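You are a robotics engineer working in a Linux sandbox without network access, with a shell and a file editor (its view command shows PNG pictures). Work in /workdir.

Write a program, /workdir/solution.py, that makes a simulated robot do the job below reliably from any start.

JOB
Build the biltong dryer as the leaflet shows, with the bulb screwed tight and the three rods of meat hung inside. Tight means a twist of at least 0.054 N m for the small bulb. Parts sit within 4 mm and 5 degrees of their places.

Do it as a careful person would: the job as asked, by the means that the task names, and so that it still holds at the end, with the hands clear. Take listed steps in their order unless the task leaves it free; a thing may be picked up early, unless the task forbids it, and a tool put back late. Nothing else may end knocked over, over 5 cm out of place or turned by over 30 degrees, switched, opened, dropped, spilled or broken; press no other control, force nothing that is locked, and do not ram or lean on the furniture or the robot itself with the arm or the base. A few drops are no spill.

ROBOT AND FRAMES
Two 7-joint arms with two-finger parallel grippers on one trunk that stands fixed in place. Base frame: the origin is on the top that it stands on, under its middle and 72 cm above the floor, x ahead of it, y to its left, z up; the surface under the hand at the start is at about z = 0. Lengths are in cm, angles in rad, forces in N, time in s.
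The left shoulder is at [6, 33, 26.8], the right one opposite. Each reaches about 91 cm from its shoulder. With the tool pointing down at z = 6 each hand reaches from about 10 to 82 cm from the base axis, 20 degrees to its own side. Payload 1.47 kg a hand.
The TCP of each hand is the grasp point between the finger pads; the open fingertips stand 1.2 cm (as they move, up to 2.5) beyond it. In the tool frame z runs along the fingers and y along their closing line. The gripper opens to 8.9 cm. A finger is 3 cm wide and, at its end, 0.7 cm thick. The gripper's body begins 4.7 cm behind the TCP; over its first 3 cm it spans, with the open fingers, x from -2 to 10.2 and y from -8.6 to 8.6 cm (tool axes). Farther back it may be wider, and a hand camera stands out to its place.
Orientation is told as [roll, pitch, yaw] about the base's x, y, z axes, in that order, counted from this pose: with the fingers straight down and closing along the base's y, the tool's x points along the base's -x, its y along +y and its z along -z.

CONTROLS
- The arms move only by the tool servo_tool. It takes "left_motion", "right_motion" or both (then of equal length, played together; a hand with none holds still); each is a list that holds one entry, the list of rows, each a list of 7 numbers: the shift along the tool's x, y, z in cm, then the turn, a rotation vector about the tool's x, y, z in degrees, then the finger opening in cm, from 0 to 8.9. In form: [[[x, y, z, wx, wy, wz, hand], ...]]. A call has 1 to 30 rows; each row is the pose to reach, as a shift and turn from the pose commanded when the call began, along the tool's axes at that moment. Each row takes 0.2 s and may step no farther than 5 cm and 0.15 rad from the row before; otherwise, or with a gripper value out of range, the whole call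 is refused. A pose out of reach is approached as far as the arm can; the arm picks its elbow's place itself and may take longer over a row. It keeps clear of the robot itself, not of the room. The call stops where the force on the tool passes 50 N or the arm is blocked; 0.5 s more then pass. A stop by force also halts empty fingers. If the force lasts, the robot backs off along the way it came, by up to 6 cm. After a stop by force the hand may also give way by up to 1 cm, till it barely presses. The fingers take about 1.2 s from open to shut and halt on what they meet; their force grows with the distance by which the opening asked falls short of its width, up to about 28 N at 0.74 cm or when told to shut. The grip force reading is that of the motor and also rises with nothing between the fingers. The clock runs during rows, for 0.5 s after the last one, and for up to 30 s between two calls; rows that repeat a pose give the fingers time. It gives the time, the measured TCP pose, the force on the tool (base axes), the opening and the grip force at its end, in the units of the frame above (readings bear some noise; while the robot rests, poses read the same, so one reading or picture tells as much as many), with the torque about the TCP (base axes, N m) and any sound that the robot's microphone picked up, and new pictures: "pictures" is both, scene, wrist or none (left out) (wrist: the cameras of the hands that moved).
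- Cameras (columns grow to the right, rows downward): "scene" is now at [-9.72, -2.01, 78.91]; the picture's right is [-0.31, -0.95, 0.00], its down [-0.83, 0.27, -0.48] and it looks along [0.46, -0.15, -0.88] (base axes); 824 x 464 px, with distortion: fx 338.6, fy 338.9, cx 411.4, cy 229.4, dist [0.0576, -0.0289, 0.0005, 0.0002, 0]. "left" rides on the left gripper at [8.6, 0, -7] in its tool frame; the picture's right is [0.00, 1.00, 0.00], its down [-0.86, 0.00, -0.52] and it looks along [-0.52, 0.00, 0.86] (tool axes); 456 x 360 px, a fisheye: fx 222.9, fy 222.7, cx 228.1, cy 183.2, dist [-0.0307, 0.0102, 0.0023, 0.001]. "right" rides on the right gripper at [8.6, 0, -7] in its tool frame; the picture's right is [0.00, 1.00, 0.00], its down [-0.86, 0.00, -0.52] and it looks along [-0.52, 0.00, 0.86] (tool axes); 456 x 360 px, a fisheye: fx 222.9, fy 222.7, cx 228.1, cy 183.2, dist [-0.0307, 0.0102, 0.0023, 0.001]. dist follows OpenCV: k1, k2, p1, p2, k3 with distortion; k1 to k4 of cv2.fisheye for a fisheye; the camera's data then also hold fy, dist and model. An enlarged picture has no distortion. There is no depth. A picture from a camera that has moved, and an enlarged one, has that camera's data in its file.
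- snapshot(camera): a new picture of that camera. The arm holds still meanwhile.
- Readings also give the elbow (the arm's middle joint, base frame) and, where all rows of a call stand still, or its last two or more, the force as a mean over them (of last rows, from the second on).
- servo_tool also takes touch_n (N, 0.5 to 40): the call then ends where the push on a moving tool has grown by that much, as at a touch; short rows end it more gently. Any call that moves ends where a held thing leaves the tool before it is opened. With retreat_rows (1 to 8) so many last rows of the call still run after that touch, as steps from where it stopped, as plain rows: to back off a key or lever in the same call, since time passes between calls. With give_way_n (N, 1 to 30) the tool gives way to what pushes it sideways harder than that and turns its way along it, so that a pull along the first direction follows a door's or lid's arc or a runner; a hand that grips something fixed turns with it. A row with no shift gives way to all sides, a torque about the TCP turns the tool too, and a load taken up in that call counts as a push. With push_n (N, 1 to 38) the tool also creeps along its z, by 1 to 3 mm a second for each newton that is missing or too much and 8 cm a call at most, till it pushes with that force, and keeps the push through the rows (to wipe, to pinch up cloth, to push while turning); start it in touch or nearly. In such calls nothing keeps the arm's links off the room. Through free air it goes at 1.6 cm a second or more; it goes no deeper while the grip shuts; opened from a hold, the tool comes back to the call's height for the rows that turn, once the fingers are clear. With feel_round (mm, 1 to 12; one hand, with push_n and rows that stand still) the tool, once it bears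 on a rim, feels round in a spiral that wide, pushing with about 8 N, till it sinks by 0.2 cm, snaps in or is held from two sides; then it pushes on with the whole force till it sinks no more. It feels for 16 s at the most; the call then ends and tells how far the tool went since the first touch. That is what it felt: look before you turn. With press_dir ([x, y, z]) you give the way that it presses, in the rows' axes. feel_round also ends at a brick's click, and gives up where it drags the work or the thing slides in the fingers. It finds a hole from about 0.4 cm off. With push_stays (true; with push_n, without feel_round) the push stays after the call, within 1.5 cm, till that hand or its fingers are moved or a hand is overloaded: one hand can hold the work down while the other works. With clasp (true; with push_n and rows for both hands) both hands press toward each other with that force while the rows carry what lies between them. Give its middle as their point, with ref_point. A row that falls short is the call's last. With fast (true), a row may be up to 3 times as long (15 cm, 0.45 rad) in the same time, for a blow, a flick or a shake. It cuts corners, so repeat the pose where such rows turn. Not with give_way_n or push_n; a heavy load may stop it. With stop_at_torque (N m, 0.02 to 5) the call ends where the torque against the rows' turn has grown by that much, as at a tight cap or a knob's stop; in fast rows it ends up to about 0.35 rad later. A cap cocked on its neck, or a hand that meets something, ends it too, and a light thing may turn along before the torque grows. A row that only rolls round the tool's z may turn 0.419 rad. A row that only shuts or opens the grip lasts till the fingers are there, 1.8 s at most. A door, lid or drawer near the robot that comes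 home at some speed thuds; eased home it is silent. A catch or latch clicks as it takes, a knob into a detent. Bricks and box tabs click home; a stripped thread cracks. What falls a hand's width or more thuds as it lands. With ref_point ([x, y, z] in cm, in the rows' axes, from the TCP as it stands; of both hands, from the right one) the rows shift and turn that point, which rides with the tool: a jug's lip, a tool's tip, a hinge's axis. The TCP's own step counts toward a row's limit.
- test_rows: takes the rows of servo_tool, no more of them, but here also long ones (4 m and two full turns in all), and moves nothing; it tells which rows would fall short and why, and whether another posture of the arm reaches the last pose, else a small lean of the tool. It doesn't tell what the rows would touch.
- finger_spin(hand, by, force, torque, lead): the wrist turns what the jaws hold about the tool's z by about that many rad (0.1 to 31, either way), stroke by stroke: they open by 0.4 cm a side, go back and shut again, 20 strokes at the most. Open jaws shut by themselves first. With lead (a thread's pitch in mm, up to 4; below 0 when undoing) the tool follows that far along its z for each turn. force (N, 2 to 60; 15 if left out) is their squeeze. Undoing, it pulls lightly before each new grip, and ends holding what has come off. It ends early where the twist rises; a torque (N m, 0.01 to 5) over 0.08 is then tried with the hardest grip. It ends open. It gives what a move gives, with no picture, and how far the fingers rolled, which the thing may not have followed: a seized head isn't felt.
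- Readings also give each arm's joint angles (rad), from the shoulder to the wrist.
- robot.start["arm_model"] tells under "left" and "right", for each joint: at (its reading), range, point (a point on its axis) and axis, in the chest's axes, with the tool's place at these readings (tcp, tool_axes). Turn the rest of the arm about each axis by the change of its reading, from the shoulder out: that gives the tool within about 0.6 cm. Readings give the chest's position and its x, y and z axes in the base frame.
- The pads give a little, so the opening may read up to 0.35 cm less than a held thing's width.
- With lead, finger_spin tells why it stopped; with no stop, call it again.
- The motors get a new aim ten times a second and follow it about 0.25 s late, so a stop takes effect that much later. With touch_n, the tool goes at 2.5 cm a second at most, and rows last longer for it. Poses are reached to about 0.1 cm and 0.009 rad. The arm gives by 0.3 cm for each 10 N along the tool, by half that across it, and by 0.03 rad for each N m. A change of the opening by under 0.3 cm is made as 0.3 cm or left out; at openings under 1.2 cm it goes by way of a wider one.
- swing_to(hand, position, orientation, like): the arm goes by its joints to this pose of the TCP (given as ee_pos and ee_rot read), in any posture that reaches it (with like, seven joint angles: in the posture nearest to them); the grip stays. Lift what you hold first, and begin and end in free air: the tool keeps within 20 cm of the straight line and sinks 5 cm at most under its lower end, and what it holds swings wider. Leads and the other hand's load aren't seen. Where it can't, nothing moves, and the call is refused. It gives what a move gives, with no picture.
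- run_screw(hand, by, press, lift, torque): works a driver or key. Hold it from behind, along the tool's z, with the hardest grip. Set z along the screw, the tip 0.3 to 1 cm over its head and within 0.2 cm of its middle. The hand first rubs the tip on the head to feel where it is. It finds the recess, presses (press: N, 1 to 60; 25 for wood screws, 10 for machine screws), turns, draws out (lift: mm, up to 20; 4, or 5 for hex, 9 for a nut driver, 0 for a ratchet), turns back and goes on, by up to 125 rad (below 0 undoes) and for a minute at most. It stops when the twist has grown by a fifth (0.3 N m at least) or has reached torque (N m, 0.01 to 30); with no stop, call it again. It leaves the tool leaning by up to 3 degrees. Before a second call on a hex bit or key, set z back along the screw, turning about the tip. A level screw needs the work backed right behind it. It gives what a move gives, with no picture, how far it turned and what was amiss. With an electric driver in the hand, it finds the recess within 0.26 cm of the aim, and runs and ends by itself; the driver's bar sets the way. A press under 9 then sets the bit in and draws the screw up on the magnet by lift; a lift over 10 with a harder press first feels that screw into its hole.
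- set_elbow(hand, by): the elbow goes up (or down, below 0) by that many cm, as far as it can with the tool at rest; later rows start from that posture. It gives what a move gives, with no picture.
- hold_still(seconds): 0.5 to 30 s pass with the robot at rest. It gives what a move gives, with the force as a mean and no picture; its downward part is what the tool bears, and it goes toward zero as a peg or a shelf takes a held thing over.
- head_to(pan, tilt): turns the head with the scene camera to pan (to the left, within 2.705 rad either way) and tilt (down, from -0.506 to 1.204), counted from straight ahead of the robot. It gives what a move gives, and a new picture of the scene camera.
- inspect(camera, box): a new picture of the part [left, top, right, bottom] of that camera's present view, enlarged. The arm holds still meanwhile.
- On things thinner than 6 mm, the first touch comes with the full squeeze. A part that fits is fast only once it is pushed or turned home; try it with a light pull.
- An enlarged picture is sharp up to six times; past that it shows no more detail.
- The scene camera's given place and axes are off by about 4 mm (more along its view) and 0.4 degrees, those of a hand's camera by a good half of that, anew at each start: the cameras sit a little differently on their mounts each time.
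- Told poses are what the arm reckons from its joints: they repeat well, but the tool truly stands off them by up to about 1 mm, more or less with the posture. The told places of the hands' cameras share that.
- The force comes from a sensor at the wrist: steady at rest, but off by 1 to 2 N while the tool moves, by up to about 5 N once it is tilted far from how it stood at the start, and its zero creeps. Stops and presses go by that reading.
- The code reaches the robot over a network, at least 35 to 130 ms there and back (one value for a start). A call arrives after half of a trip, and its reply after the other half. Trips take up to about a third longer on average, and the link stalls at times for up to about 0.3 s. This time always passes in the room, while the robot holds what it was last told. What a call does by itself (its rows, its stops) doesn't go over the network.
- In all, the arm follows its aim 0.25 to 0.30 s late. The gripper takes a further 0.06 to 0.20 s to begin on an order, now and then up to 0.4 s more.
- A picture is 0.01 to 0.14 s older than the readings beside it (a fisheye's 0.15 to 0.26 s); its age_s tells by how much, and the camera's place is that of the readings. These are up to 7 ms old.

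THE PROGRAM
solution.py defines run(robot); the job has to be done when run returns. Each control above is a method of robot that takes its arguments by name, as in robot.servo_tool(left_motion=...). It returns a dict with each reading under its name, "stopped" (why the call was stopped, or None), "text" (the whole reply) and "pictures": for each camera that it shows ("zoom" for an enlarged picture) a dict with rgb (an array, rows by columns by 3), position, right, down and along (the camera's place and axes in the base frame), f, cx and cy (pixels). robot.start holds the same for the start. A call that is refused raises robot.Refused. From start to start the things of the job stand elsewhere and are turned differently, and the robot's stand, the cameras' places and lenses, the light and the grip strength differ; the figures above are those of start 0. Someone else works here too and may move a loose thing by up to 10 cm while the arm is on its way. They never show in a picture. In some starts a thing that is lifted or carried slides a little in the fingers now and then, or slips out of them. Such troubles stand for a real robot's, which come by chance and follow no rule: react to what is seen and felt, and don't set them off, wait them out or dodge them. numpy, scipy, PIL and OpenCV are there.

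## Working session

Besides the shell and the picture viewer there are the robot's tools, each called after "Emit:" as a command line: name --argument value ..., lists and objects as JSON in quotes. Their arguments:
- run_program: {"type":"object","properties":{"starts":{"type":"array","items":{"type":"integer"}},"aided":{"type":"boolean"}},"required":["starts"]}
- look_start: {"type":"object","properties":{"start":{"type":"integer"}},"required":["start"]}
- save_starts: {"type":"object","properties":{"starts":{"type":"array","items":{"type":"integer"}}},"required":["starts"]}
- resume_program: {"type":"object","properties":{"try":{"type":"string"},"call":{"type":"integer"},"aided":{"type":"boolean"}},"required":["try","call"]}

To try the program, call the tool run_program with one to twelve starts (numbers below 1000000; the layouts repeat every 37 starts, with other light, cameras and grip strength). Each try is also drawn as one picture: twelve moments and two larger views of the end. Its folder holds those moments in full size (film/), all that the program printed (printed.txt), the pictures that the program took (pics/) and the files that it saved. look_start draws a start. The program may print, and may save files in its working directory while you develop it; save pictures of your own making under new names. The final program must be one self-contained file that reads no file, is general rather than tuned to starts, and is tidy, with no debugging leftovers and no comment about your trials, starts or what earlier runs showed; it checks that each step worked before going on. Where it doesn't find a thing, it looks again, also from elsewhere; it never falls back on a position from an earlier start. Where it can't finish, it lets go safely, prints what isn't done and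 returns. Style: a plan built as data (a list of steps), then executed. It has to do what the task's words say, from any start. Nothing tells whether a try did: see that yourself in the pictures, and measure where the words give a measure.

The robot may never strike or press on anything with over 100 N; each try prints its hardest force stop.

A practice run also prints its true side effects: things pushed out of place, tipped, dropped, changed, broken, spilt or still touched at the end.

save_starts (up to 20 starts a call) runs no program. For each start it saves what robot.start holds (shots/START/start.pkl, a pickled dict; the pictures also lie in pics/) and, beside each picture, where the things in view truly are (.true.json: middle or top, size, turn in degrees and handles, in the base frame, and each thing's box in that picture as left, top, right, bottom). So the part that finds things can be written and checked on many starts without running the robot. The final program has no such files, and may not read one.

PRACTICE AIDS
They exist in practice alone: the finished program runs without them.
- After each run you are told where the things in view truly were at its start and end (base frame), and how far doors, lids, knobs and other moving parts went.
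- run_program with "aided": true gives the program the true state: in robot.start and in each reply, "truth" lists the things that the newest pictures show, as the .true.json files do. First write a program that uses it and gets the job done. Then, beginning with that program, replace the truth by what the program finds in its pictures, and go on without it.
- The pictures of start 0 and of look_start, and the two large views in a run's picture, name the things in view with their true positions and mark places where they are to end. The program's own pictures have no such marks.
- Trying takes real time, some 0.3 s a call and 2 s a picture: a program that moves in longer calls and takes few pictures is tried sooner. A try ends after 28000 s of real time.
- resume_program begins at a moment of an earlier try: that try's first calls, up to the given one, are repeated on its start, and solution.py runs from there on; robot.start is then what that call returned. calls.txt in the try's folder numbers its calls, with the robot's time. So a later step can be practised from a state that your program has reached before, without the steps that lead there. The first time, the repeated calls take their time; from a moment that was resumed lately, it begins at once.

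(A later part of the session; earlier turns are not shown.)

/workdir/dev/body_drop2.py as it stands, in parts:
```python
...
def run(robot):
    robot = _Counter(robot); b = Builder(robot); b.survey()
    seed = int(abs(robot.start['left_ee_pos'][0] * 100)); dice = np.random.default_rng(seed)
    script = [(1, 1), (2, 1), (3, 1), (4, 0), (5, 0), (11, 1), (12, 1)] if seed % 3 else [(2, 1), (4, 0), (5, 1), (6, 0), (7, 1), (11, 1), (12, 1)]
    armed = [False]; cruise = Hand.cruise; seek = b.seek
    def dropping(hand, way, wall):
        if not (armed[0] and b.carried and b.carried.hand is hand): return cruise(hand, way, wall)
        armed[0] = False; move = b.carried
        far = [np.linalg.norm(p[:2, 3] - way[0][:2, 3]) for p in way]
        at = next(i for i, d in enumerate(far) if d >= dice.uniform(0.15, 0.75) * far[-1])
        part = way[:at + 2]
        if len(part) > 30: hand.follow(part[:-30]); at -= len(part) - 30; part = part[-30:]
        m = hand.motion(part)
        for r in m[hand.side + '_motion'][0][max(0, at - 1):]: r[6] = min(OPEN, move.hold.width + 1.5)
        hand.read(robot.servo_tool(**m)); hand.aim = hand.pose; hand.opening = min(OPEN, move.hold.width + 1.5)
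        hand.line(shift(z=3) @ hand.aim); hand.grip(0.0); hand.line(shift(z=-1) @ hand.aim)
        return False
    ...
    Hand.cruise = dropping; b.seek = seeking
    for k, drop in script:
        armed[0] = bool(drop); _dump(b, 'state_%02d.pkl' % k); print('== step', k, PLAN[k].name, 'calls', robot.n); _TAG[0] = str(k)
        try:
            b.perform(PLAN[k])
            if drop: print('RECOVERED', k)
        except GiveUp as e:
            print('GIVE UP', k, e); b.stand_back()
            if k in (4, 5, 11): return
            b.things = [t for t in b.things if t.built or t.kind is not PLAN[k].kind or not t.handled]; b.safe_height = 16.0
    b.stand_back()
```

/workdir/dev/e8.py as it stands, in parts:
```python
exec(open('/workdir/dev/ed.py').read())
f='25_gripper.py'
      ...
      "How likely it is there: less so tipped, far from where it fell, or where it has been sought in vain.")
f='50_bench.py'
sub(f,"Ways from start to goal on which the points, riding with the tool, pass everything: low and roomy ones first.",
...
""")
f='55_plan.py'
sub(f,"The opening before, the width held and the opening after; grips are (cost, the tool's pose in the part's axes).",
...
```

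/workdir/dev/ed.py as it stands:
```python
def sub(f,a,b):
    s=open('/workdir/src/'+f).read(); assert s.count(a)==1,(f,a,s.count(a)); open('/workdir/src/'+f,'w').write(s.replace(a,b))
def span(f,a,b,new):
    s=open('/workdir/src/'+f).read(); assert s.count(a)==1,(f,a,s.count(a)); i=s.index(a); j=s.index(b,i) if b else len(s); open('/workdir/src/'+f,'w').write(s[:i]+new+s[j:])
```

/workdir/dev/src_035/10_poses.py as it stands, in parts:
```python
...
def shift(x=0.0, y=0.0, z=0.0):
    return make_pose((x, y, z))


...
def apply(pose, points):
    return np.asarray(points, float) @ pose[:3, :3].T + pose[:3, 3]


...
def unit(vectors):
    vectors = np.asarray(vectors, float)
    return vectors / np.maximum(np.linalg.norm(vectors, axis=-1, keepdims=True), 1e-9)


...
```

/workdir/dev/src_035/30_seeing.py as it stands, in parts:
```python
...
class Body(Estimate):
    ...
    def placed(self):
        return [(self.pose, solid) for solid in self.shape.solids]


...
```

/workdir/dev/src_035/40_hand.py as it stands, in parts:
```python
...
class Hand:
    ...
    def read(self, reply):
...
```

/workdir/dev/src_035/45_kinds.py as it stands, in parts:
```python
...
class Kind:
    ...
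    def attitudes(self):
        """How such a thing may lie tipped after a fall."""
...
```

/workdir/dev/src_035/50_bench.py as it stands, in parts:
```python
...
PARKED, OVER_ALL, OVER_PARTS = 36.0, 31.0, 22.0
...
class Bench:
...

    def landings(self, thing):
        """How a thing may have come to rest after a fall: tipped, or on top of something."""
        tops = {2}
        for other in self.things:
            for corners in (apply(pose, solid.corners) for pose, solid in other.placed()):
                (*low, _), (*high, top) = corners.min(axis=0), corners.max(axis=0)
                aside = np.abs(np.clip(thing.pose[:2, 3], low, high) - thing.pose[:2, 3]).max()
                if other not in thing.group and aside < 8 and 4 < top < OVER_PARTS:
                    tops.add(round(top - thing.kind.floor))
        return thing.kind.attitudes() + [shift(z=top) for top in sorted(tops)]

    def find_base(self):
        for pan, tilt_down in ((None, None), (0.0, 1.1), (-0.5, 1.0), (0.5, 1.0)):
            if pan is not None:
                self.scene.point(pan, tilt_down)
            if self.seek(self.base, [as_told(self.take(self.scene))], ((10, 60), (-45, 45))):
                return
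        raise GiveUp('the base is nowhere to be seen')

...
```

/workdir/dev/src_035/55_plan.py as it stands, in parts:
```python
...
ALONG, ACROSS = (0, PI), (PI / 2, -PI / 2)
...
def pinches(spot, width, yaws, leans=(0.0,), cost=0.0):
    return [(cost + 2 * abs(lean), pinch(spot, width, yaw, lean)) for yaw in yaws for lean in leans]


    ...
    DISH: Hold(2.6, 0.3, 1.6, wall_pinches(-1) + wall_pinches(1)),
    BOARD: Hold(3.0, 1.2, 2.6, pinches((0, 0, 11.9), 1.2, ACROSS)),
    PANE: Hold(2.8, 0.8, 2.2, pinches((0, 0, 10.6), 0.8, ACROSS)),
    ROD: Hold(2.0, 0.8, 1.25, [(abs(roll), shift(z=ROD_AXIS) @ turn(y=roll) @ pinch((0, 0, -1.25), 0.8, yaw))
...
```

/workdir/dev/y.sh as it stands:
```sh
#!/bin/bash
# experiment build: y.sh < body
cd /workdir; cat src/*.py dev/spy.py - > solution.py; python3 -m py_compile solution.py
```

```bash
cd /workdir && rm -f runs/01*/shot_*.pkl runs/02[01]*/shot_*.pkl && du -sh runs && cat > dev/e9.py <<'E'
exec(open('/workdir/dev/ed.py').read())
span('50_bench.py', "    def landings(self, thing):", "\n    def find_base", '''    def landings(self, thing):
        """How a thing may have come to rest after a fall: upright on something near, or tipped, on the table or on
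        something low."""
        tops, grounds = {2}, {0}
        for pose, solid in (entry for other in self.things if other not in thing.group for entry in other.placed()):
            corners = apply(pose, solid.corners)
            (*low, _), (*high, top) = corners.min(axis=0), corners.max(axis=0)
            aside = np.abs(np.clip(thing.pose[:2, 3], low, high) - thing.pose[:2, 3]).max()
            if aside < 8 and 2 < top < OVER_PARTS:
                tops.add(round(top - thing.kind.floor))
            if aside < 1 and 2 < top < 4 and solid.radius > 8:
                grounds.add(round(top - thing.kind.floor))
        return ([shift(z=top) for top in sorted(tops)]
                + [shift(z=ground) @ attitude for ground in grounds for attitude in thing.kind.attitudes()])
''')
sub('55_plan.py', "pinches((0, 0, 11.9), 1.2, ACROSS)),", "pinches((0, 0, 11.9), 1.2, ACROSS) + pinches((0, 0, 13.0), 1.2, ACROSS, cost=3.0)),")
sub('55_plan.py', "pinches((0, 0, 10.6), 0.8, ACROSS)),", "pinches((0, 0, 10.6), 0.8, ACROSS) + pinches((0, 0, 11.9), 0.8, ACROSS, cost=3.0)),")
E
python3 dev/e9.py && python3 - <<'E'
s=open('/workdir/dev/body_drop2.py').read()
a=s.index("    script = "); b=s.index("\n",a)
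s=s[:a]+"    script = [(4, 1), (5, 1), (6, 1), (7, 1)]"+s[b:]
a=s.index("        at = next("); b=s.index("\n",a)
s=s[:a]+"""        off = dice.uniform(0.5, 5.0); at = next(i for i, d in enumerate(far) if d >= 0.5) - 1
        way = way[:at + 1] + [shift(*off * k / 3 * unit(way[at + 2][:2, 3] - way[0][:2, 3])) @ way[at] for k in (1, 2, 3, 3, 3)]; at += 3"""+s[b:]
s=s.replace("if k in (4, 5, 11): return","return")
open('/workdir/dev/body_drop3.py','w').write(s)
E
sed -n 15,47p dev/body_drop3.py; dev/y.sh < dev/body_drop3.py && echo ok
```

```text
1.4G	runs
    _pickle.dump(st, open(name, 'wb'))
def run(robot):
    robot = _Counter(robot); b = Builder(robot); b.survey()
    seed = int(abs(robot.start['left_ee_pos'][0] * 100)); dice = np.random.default_rng(seed)
    script = [(4, 1), (5, 1), (6, 1), (7, 1)]
    armed = [False]; cruise = Hand.cruise; seek = b.seek
    def dropping(hand, way, wall):
        if not (armed[0] and b.carried and b.carried.hand is hand): return cruise(hand, way, wall)
        armed[0] = False; move = b.carried
        far = [np.linalg.norm(p[:2, 3] - way[0][:2, 3]) for p in way]
        off = dice.uniform(0.5, 5.0); at = next(i for i, d in enumerate(far) if d >= 0.5) - 1
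        way = way[:at + 1] + [shift(*off * k / 3 * unit(way[at + 2][:2, 3] - way[0][:2, 3])) @ way[at] for k in (1, 2, 3, 3, 3)]; at += 3
        part = way[:at + 2]
        if len(part) > 30: hand.follow(part[:-30]); at -= len(part) - 30; part = part[-30:]
        m = hand.motion(part)
        for r in m[hand.side + '_motion'][0][max(0, at - 1):]: r[6] = min(OPEN, move.hold.width + 1.5)
        hand.read(robot.servo_tool(**m)); hand.aim = hand.pose; hand.opening = min(OPEN, move.hold.width + 1.5)
        hand.line(shift(z=3) @ hand.aim); hand.grip(0.0); hand.line(shift(z=-1) @ hand.aim)
        return False
    def seeking(thing, *a):
        ok = seek(thing, *a)
        print('FOUND' if ok else 'NOT FOUND', thing.kind.name, where(thing.pose), [(t['centre'], t['tilt']) for t in robot.last if t['name'].endswith(thing.kind.name)], 'shot', len(_LOG), 'call', robot.n)
        return ok
    Hand.cruise = dropping; b.seek = seeking
    for k, drop in script:
        armed[0] = bool(drop); _dump(b, 'state_%02d.pkl' % k); print('== step', k, PLAN[k].name, 'calls', robot.n); _TAG[0] = str(k)
        try:
            b.perform(PLAN[k])
            if drop: print('RECOVERED', k)
        except GiveUp as e:
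            print('GIVE UP', k, e); b.stand_back()
            return
            b.things = [t for t in b.things if t.built or t.kind is not PLAN[k].kind or not t.handled]; b.safe_height = 16.0
ok
```

```bash
cd /workdir && python3 - <<'E'
s=open('/workdir/dev/body_drop3.py').read()
a=s.index("        off = dice"); b=s.index("        part = way")
s=s[:a]+"""        h, dx = dice.uniform(5, 14), dice.choice((-1, 1)) * dice.uniform(0.2, 0.8)
        way = [shift(z=h * k / 4) @ way[0] for k in (1, 2, 3)] + [shift(dx, 0, h + k) @ way[0] for k in (0, 0.2, 0.4, 0.6)]; at = 5
"""+s[b:]
open('/workdir/dev/body_drop3.py','w').write(s)
E
dev/y.sh < dev/body_drop3.py && echo ok
```

```text
ok
```

Emit:
run_program --starts '[18,9,16,3,2,12]' --aided true

```text
start 18: the program ran to its end; ended at 327 s after 217 calls; force stops 0; side effects: none; picture: runs/036_start18/film.png
truly, at the start (base frame, cm): dryer base middle [27.5, 11.4, 2.2], turned -90.0 degrees; bulb guard middle [30.9, 30.8, 3.3], turned 111.0 degrees; drip dish middle [24.5, 62.9, 1.9], turned 155.0 degrees; end board middle [43.1, 48.0, 8.1], turned -180.0 degrees; window pane middle [34.5, 48.0, 7.4], turned -90.0 degrees; drip dish middle [19.6, 41.3, 2.0], turned -173.0 degrees; end board middle [47.7, 48.0, 8.1], turned -180.0 degrees; window pane middle [38.7, 48.0, 7.4], turned -90.0 degrees; rod of biltong middle [41.4, -27.3, 8.6], turned -90.0 degrees; rod of biltong middle [45.6, -27.3, 8.6], turned -90.0 degrees; rod of biltong middle [49.8, -27.2, 8.6], turned -90.0 degrees; dryer lid middle [28.2, -27.4, 2.3], turned -90.0 degrees; round fan middle [6.3, 56.3, 1.5], turned 143.0 degrees; small bulb middle [29.1, 44.0, 3.3], turned -90.0 degrees; biltong dryer leaflet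 middle [51.4, 10.4, 13.3], turned -98.0 degrees; panel rack middle [33.5, 48.0, 1.6], turned -90.0 degrees
truly, at the end (base frame, cm): dryer base middle [27.5, 11.4, 2.2], turned -90.0 degrees; bulb guard middle [30.9, 30.8, 3.3], turned 111.0 degrees; drip dish middle [24.5, 62.9, 1.9], turned 155.0 degrees; end board middle [45.0, 47.9, 10.0], turned 180.0 degrees; window pane middle [34.5, 48.0, 7.4], turned -90.0 degrees; drip dish middle [19.6, 41.3, 2.0], turned -173.0 degrees; end board middle [47.9, 48.0, 8.1], turned -180.0 degrees; window pane middle [38.7, 48.0, 7.4], turned -90.0 degrees; rod of biltong middle [41.4, -27.3, 8.6], turned -90.0 degrees; rod of biltong middle [45.6, -27.3, 8.6], turned -90.0 degrees; rod of biltong middle [49.8, -27.2, 8.6], turned -90.0 degrees; dryer lid middle [28.2, -27.4, 2.3], turned -90.0 degrees; round fan middle [6.3, 56.3, 1.5], turned 143.0 degrees; small bulb middle [29.1, 44.0, 3.3], turned -90.0 degrees; rod stand middle [36.4, -27.3, 7.1], turned -90.0 degrees; panel rack middle [33.5, 48.0, 1.6], turned -90.0 degrees
SLIP end board (42.44 47.96 12.86 y-0.0 t0.4) 146.2
stand the right board in its slot: the end board slipped from the fingers
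stand the right board in its slot: the end board was not where it had been
NOT FOUND end board (43.40 47.00 0.75 y0.2 t0.8) [([45.0, 47.9, 10.0], 19), ([47.9, 48.0, 8.1], 2)] shot 28 call 125
NOT FOUND end board (43.40 47.00 0.75 y0.2 t0.8) [([45.0, 47.9, 10.0], 19), ([47.9, 48.0, 8.1], 2)] shot 50 call 217
GIVE UP 4 the end board is nowhere to be seen

start 9: the program ran to its end; ended at 582 s after 285 calls; force stops 0; side effects: none; picture: runs/036_start9/film.png
truly, at the start (base frame, cm): dryer base middle [31.1, 1.5, 2.2], turned -90.0 degrees; bulb guard middle [34.1, 28.4, 4.0], turned -90.0 degrees; drip dish middle [34.0, 51.2, 2.0], turned -28.0 degrees; end board middle [49.0, 39.3, 8.1], turned 180.0 degrees; window pane middle [40.4, 39.4, 7.4], turned -90.0 degrees; drip dish middle [25.5, 39.1, 2.0], turned -91.0 degrees; end board middle [53.6, 39.3, 8.1], turned 180.0 degrees; window pane middle [44.6, 39.3, 7.4], turned -90.0 degrees; rod of biltong middle [47.1, -39.5, 8.6], turned -102.0 degrees; rod of biltong middle [51.2, -40.3, 8.6], turned -102.0 degrees; rod of biltong middle [55.3, -41.2, 8.6], turned -102.0 degrees; dryer lid middle [25.8, -40.5, 2.1], turned 82.0 degrees; round fan middle [22.5, 52.4, 2.1], turned 122.0 degrees; small bulb middle [35.0, 35.4, 3.3], turned -90.0 degrees; biltong dryer leaflet middle [56.0, 1.3, 13.3], turned -87.0 degrees; panel rack middle [39.4, 39.4, 1.6], turned -90.0 degrees
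truly, at the end (base frame, cm): dryer base middle [31.1, 1.5, 2.2], turned -90.0 degrees; bulb guard middle [34.1, 28.4, 4.0], turned -90.0 degrees; drip dish middle [33.9, 51.2, 2.0], turned -28.0 degrees; end board middle [31.2, -10.0, 8.4], turned 90.0 degrees; window pane middle [40.4, 39.4, 7.4], turned -90.0 degrees; drip dish middle [25.5, 39.1, 2.0], turned -91.0 degrees; end board middle [49.4, 39.4, 8.7], turned 180.0 degrees; window pane middle [44.4, 39.3, 7.4], turned -90.0 degrees; rod of biltong middle [47.1, -39.5, 8.6], turned -102.0 degrees; rod of biltong middle [51.2, -40.3, 8.6], turned -102.0 degrees; rod of biltong middle [55.3, -41.2, 8.6], turned -102.0 degrees; dryer lid middle [25.8, -40.5, 2.1], turned 82.0 degrees; round fan middle [22.4, 52.4, 2.0], turned 122.0 degrees; small bulb middle [35.0, 35.4, 3.3], turned -90.0 degrees; rod stand middle [42.2, -38.5, 7.1], turned -102.0 degrees; panel rack middle [39.4, 39.4, 1.6], turned -90.0 degrees
SLIP end board (49.45 39.28 16.73 y-0.2 t0.2) 134.8
stand the right board in its slot: the end board slipped from the fingers
stand the right board in its slot: the end board was not where it had been
FOUND end board (49.36 39.44 2.93 y-0.5 t20.1) [([46.9, 39.3, 9.9], 20), ([53.6, 39.3, 8.1], 0)] shot 28 call 93
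stand the right board in its slot: the end board was not where it had been
FOUND end board (50.24 39.35 3.33 y-0.0 t24.5) [([47.2, 39.3, 10.1], 25), ([53.6, 39.3, 8.1], 0)] shot 38 call 122
RECOVERED 4
SLIP end board (54.04 39.28 15.58 y-0.1 t0.2) 352.1
stand the left board in its slot: the end board slipped from the fingers
stand the left board in its slot: the end board was not where it had been
FOUND end board (53.82 39.41 3.13 y-0.1 t40.0) [([31.2, -10.0, 8.4], 0), ([49.4, 39.4, 8.7], 37)] shot 64 call 196
stand the left board in its slot: neither hand can take the end board to its place
NOT FOUND end board (53.82 39.41 3.13 y-0.1 t40.0) [([31.2, -10.0, 8.4], 0), ([49.4, 39.4, 8.7], 37)] shot 70 call 211
NOT FOUND end board (53.82 39.41 3.13 y-0.1 t40.0) [([31.2, -10.0, 8.4], 0), ([49.4, 39.4, 8.7], 37)] shot 92 call 285
GIVE UP 5 the end board is nowhere to be seen

start 16: the program ran to its end; ended at 381 s after 201 calls; force stops 0; side effects: none; picture: runs/036_start16/film.png
truly, at the start (base frame, cm): dryer base middle [31.0, -8.5, 2.2], turned -90.0 degrees; bulb guard middle [33.3, 37.1, 4.0], turned -91.0 degrees; drip dish middle [30.4, 46.1, 1.3], turned 108.0 degrees; end board middle [48.1, 28.0, 8.1], turned 180.0 degrees; window pane middle [39.5, 28.0, 7.4], turned -90.0 degrees; drip dish middle [26.6, 24.8, 2.0], turned -96.0 degrees; end board middle [52.7, 28.0, 8.1], turned 180.0 degrees; window pane middle [43.7, 28.0, 7.4], turned -90.0 degrees; rod of biltong middle [42.5, -46.2, 8.6], turned -90.0 degrees; rod of biltong middle [46.7, -46.1, 8.6], turned -90.0 degrees; rod of biltong middle [50.9, -46.1, 8.6], turned -90.0 degrees; dryer lid middle [29.1, -51.8, 2.3], turned -109.0 degrees; round fan middle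 [6.1, 18.9, 1.5], turned -134.0 degrees; small bulb middle [34.1, 24.0, 3.3], turned -90.0 degrees; panel rack middle [38.5, 28.0, 1.6], turned -90.0 degrees; biltong dryer leaflet middle [55.4, -9.4, 13.3], turned -91.0 degrees
truly, at the end (base frame, cm): dryer base middle [31.0, -8.5, 2.2], turned -90.0 degrees; bulb guard middle [33.3, 37.1, 4.0], turned -91.0 degrees; drip dish middle [30.4, 46.1, 1.3], turned 108.0 degrees; end board middle [46.1, 27.9, 10.0], turned 180.0 degrees; window pane middle [39.5, 28.0, 7.4], turned -90.0 degrees; drip dish middle [26.6, 24.8, 2.0], turned -96.0 degrees; end board middle [52.7, 28.0, 8.1], turned 180.0 degrees; window pane middle [43.6, 28.0, 7.4], turned -90.0 degrees; rod of biltong middle [42.5, -46.2, 8.6], turned -90.0 degrees; rod of biltong middle [46.7, -46.1, 8.6], turned -90.0 degrees; rod of biltong middle [50.9, -46.1, 8.6], turned -90.0 degrees; dryer lid middle [29.1, -51.8, 2.3], turned -109.0 degrees; round fan middle [6.1, 18.9, 1.5], turned -134.0 degrees; small bulb middle [34.1, 24.0, 3.3], turned -90.0 degrees; rod stand middle [37.5, -46.2, 7.1], turned -90.0 degrees; panel rack middle [38.5, 28.0, 1.6], turned -90.0 degrees
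SLIP end board (48.39 28.00 15.08 y0.1 t0.2) 117.6
stand the right board in its slot: the end board slipped from the fingers
stand the right board in its slot: the end board was not where it had been
FOUND end board (48.27 27.93 2.85 y-0.1 t19.3) [([45.9, 27.9, 9.9], 20), ([52.7, 28.0, 8.1], 0)] shot 28 call 84
stand the right board in its slot: the end board was not where it had been
FOUND end board (36.93 50.97 0.42 y91.6 t34.7) [([46.1, 27.9, 10.0], 23), ([52.7, 28.0, 8.1], 0)] shot 38 call 113
stand the right board in its slot: neither hand can take the end board to its place
NOT FOUND end board (36.93 50.97 0.42 y91.6 t34.7) [([46.1, 27.9, 10.0], 23), ([52.7, 28.0, 8.1], 0)] shot 67 call 201
GIVE UP 4 the end board is nowhere to be seen

start 3: the program ran to its end; ended at 388 s after 204 calls; force stops 0; side effects: none; picture: runs/036_start3/film.png
truly, at the start (base frame, cm): dryer base middle [31.0, -13.5, 2.2], turned -90.0 degrees; bulb guard middle [11.3, 20.9, 3.3], turned -50.0 degrees; drip dish middle [23.9, 37.5, 1.9], turned 76.0 degrees; end board middle [48.1, 23.0, 8.1], turned 180.0 degrees; window pane middle [39.5, 23.0, 7.4], turned -90.0 degrees; drip dish middle [27.3, 25.0, 2.0], turned -90.0 degrees; end board middle [52.7, 23.0, 8.1], turned 180.0 degrees; window pane middle [43.7, 23.0, 7.4], turned -90.0 degrees; rod of biltong middle [42.3, -54.1, 8.6], turned -81.0 degrees; rod of biltong middle [46.5, -53.5, 8.6], turned -81.0 degrees; rod of biltong middle [50.6, -52.8, 8.6], turned -81.0 degrees; dryer lid middle [29.3, -56.2, 2.3], turned -81.0 degrees; round fan middle [25.5, 16.0, 2.2], turned -90.0 degrees; small bulb middle [34.1, 19.0, 3.3], turned -90.0 degrees; biltong dryer leaflet middle [54.0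, -15.0, 13.3], turned -87.0 degrees; panel rack middle [38.5, 23.0, 1.6], turned -90.0 degrees
truly, at the end (base frame, cm): dryer base middle [31.0, -13.5, 2.2], turned -90.0 degrees; bulb guard middle [11.3, 20.9, 3.3], turned -50.0 degrees; drip dish middle [23.9, 37.5, 1.9], turned 76.0 degrees; end board middle [46.0, 22.9, 9.8], turned 180.0 degrees; window pane middle [39.5, 23.0, 7.4], turned -90.0 degrees; drip dish middle [27.3, 25.0, 2.0], turned -90.0 degrees; end board middle [52.7, 23.0, 8.1], turned 180.0 degrees; window pane middle [43.7, 23.0, 7.4], turned -90.0 degrees; rod of biltong middle [42.3, -54.1, 8.6], turned -81.0 degrees; rod of biltong middle [46.5, -53.5, 8.6], turned -81.0 degrees; rod of biltong middle [50.6, -52.8, 8.6], turned -81.0 degrees; dryer lid middle [29.3, -56.2, 2.3], turned -81.0 degrees; round fan middle [25.5, 16.0, 2.2], turned -90.0 degrees; small bulb middle [34.1, 19.0, 3.3], turned -90.0 degrees; rod stand middle [37.4, -54.9, 7.1], turned -81.0 degrees; panel rack middle [38.5, 23.0, 1.6], turned -90.0 degrees
SLIP end board (48.68 22.91 10.33 y0.2 t0.4) 124.7
stand the right board in its slot: the end board slipped from the fingers
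stand the right board in its slot: the end board was not where it had been
FOUND end board (47.95 22.92 2.69 y0.0 t17.9) [([45.8, 22.9, 9.8], 18), ([52.7, 23.0, 8.1], 0)] shot 30 call 99
stand the right board in its slot: the end board was not where it had been
NOT FOUND end board (48.07 22.82 2.81 y0.1 t18.3) [([46.0, 22.9, 9.8], 17), ([52.7, 23.0, 8.1], 0)] shot 40 call 134
NOT FOUND end board (48.07 22.82 2.81 y0.1 t18.3) [([46.0, 22.9, 9.8], 17), ([52.7, 23.0, 8.1], 0)] shot 63 call 204
GIVE UP 4 the end board is nowhere to be seen

start 2: the program ran to its end; ended at 413 s after 209 calls; force stops 0; side effects: none; picture: runs/036_start2/film.png
truly, at the start (base frame, cm): dryer base middle [26.0, -8.5, 2.2], turned -90.0 degrees; bulb guard middle [56.9, 26.6, 3.3], turned 130.0 degrees; drip dish middle [22.3, 25.5, 2.0], turned 164.0 degrees; end board middle [43.1, 28.0, 8.1], turned 180.0 degrees; window pane middle [34.5, 28.0, 7.4], turned -90.0 degrees; drip dish middle [25.6, 48.0, 1.3], turned 72.0 degrees; end board middle [47.7, 28.0, 8.1], turned 180.0 degrees; window pane middle [38.7, 28.0, 7.4], turned -90.0 degrees; rod of biltong middle [37.4, -47.9, 8.6], turned -98.0 degrees; rod of biltong middle [41.6, -48.4, 8.6], turned -98.0 degrees; rod of biltong middle [45.7, -49.0, 8.6], turned -98.0 degrees; dryer lid middle [24.3, -46.0, 2.3], turned -98.0 degrees; round fan middle [4.4, 21.6, 1.5], turned -60.0 degrees; small bulb middle [29.1, 24.0, 3.3], turned -90.0 degrees; biltong dryer leaflet middle [48.5, -8.5, 13.3], turned -90.0 degrees; panel rack middle [33.5, 28.0, 1.6], turned -90.0 degrees
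truly, at the end (base frame, cm): dryer base middle [26.0, -8.5, 2.2], turned -90.0 degrees; bulb guard middle [56.9, 26.6, 3.3], turned 130.0 degrees; drip dish middle [22.3, 25.5, 2.0], turned 164.0 degrees; end board middle [40.9, 28.1, 9.8], turned 180.0 degrees; window pane middle [34.5, 28.0, 7.4], turned -90.0 degrees; drip dish middle [25.6, 48.0, 1.3], turned 72.0 degrees; end board middle [47.7, 28.0, 8.1], turned 180.0 degrees; window pane middle [38.6, 28.0, 7.4], turned -90.0 degrees; rod of biltong middle [37.4, -47.9, 8.6], turned -98.0 degrees; rod of biltong middle [41.6, -48.4, 8.6], turned -98.0 degrees; rod of biltong middle [45.7, -49.0, 8.6], turned -98.0 degrees; dryer lid middle [24.3, -46.0, 2.3], turned -98.0 degrees; round fan middle [4.4, 21.6, 1.5], turned -60.0 degrees; small bulb middle [29.1, 24.0, 3.3], turned -90.0 degrees; rod stand middle [32.5, -47.2, 7.1], turned -98.0 degrees; panel rack middle [33.5, 28.0, 1.6], turned -90.0 degrees
SLIP end board (43.54 28.02 9.90 y0.2 t0.2) 121.3
stand the right board in its slot: the end board slipped from the fingers
stand the right board in its slot: the end board was not where it had been
FOUND end board (43.06 28.13 2.83 y-0.2 t18.2) [([40.8, 28.1, 9.8], 18), ([47.7, 28.0, 8.1], 0)] shot 29 call 88
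stand the right board in its slot: the end board was not where it had been
FOUND end board (35.10 28.05 2.94 y-179.4 t14.6) [([41.0, 28.1, 9.8], 17), ([47.7, 28.0, 8.1], 0)] shot 39 call 117
stand the right board in its slot: the end board was not where it had been
NOT FOUND end board (38.83 27.53 0.06 y-179.5 t1.2) [([40.9, 28.1, 9.8], 17), ([47.7, 28.0, 8.1], 0)] shot 70 call 209
GIVE UP 4 the end board is nowhere to be seen

start 12: the program ran to its end; ended at 587 s after 311 calls; force stops 0; side effects: none; picture: runs/036_start12/film.png
truly, at the start (base frame, cm): dryer base middle [26.1, -8.5, 2.2], turned -90.0 degrees; bulb guard middle [28.7, 17.5, 4.0], turned -91.0 degrees; drip dish middle [26.8, 45.5, 1.7], turned 175.0 degrees; end board middle [43.6, 28.3, 8.1], turned 179.0 degrees; window pane middle [35.0, 28.5, 7.4], turned -91.0 degrees; drip dish middle [22.8, 30.6, 2.0], turned -91.0 degrees; end board middle [48.2, 28.3, 8.1], turned 179.0 degrees; window pane middle [39.2, 28.4, 7.4], turned -91.0 degrees; rod of biltong middle [36.1, -48.5, 8.6], turned -87.0 degrees; rod of biltong middle [40.3, -48.3, 8.6], turned -87.0 degrees; rod of biltong middle [44.5, -48.1, 8.6], turned -87.0 degrees; dryer lid middle [15.1, -53.7, 2.3], turned 157.0 degrees; round fan middle [16.4, 21.6, 1.9], turned -157.0 degrees; small bulb middle [29.6, 24.5, 3.3], turned -91.0 degrees; biltong dryer leaflet middle [49.9, -8.4, 13.3], turned -89.0 degrees; panel rack middle [34.0, 28.5, 1.6], turned -91.0 degrees
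truly, at the end (base frame, cm): dryer base middle [26.1, -8.5, 2.2], turned -90.0 degrees; bulb guard middle [28.6, 17.5, 4.0], turned -91.0 degrees; drip dish middle [26.8, 45.5, 1.7], turned 175.0 degrees; end board middle [26.2, -20.0, 8.4], turned 90.0 degrees; window pane middle [28.8, 29.0, 5.3], turned -86.0 degrees; drip dish middle [22.8, 30.6, 2.0], turned -91.0 degrees; end board middle [26.2, 3.0, 8.4], turned -90.0 degrees; window pane middle [39.1, 28.4, 7.4], turned -91.0 degrees; rod of biltong middle [36.1, -48.5, 8.6], turned -87.0 degrees; rod of biltong middle [40.3, -48.3, 8.6], turned -87.0 degrees; rod of biltong middle [44.5, -48.1, 8.6], turned -87.0 degrees; dryer lid middle [15.1, -53.7, 2.3], turned 157.0 degrees; round fan middle [16.4, 21.6, 1.9], turned -157.0 degrees; small bulb middle [29.6, 24.5, 3.3], turned -91.0 degrees; rod stand middle [31.1, -48.7, 7.1], turned -87.0 degrees; panel rack middle [34.0, 28.5, 1.6], turned -91.0 degrees
SLIP end board (44.57 28.13 15.24 y-0.6 t0.7) 121.3
stand the right board in its slot: the end board slipped from the fingers
stand the right board in its slot: the end board was not where it had been
FOUND end board (46.86 27.45 3.41 y-0.6 t35.1) [([41.5, 27.7, 10.1], 22), ([48.2, 28.3, 8.1], 0)] shot 30 call 91
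stand the right board in its slot: neither hand can take the end board to its place
FOUND end board (44.30 27.44 3.15 y-1.0 t21.7) [([41.5, 27.7, 10.1], 22), ([48.2, 28.3, 8.1], 0)] shot 36 call 106
RECOVERED 4
SLIP end board (47.95 28.05 15.26 y-0.5 t0.5) 307.4
stand the left board in its slot: the end board slipped from the fingers
RECOVERED 5
SLIP pane (34.70 28.54 10.31 y-0.9 t1.0) 366.1
slide the far pane down its grooves: the pane slipped from the fingers
slide the far pane down its grooves: the pane was not where it had been
FOUND pane (35.56 42.66 0.27 y-90.3 t1.5) [([28.8, 29.0, 5.3], 94), ([39.1, 28.4, 7.4], 1)] shot 74 call 215
slide the far pane down its grooves: the pane was not where it had been
NOT FOUND pane (35.62 42.70 0.10 y-90.0 t1.4) [([28.8, 29.0, 5.3], 94), ([39.1, 28.4, 7.4], 1)] shot 84 call 244
NOT FOUND pane (35.62 42.70 0.10 y-90.0 t1.4) [([28.8, 29.0, 5.3], 94), ([39.1, 28.4, 7.4], 1)] shot 106 call 311
GIVE UP 6 the pane is nowhere to be seen
```

```bash
cd /workdir && cat dev/final.sh && ls && ls runs | tail -20 && df -h . | tail -1 && wc -l src/*.py
```

```text
#!/bin/bash
# final build: concatenates the sources without the debug lines
cd /workdir
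python3 - <<'PY'
import glob, re
parts = []
for name in sorted(glob.glob('src/*.py')):
    lines = [line for line in open(name).read().split('\n') if not line.rstrip().endswith('#DBG')]
    parts.append('\n'.join(lines).strip('\n'))
open('solution.py', 'w').write('\n\n\n'.join(parts) + '\n')
PY
python3 -m py_compile solution.py && wc solution.py && awk 'length > 120' solution.py | wc -l
__pycache__
dev
pics
runs
shots
solution.py
src
start0
tab.py
tab.txt
034_start0
034_start11
034_start12
034_start2
034_start3
034_start5
034_start7
034_start8
035_start0
035_start11
035_start18
035_start3
035_start5
035_start8
036_start12
036_start16
036_start18
036_start2
036_start3
036_start9
/dev/vda        252G  3.5G   78G   5% /
   21 src/00_head.py
   94 src/10_poses.py
  132 src/20_shapes.py
   57 src/25_gripper.py
  164 src/27_kit.py
  287 src/30_seeing.py
  208 src/40_hand.py
  125 src/45_kinds.py
  221 src/50_bench.py
   97 src/55_plan.py
  393 src/60_build.py
   13 src/90_run.py
 1812 total
```

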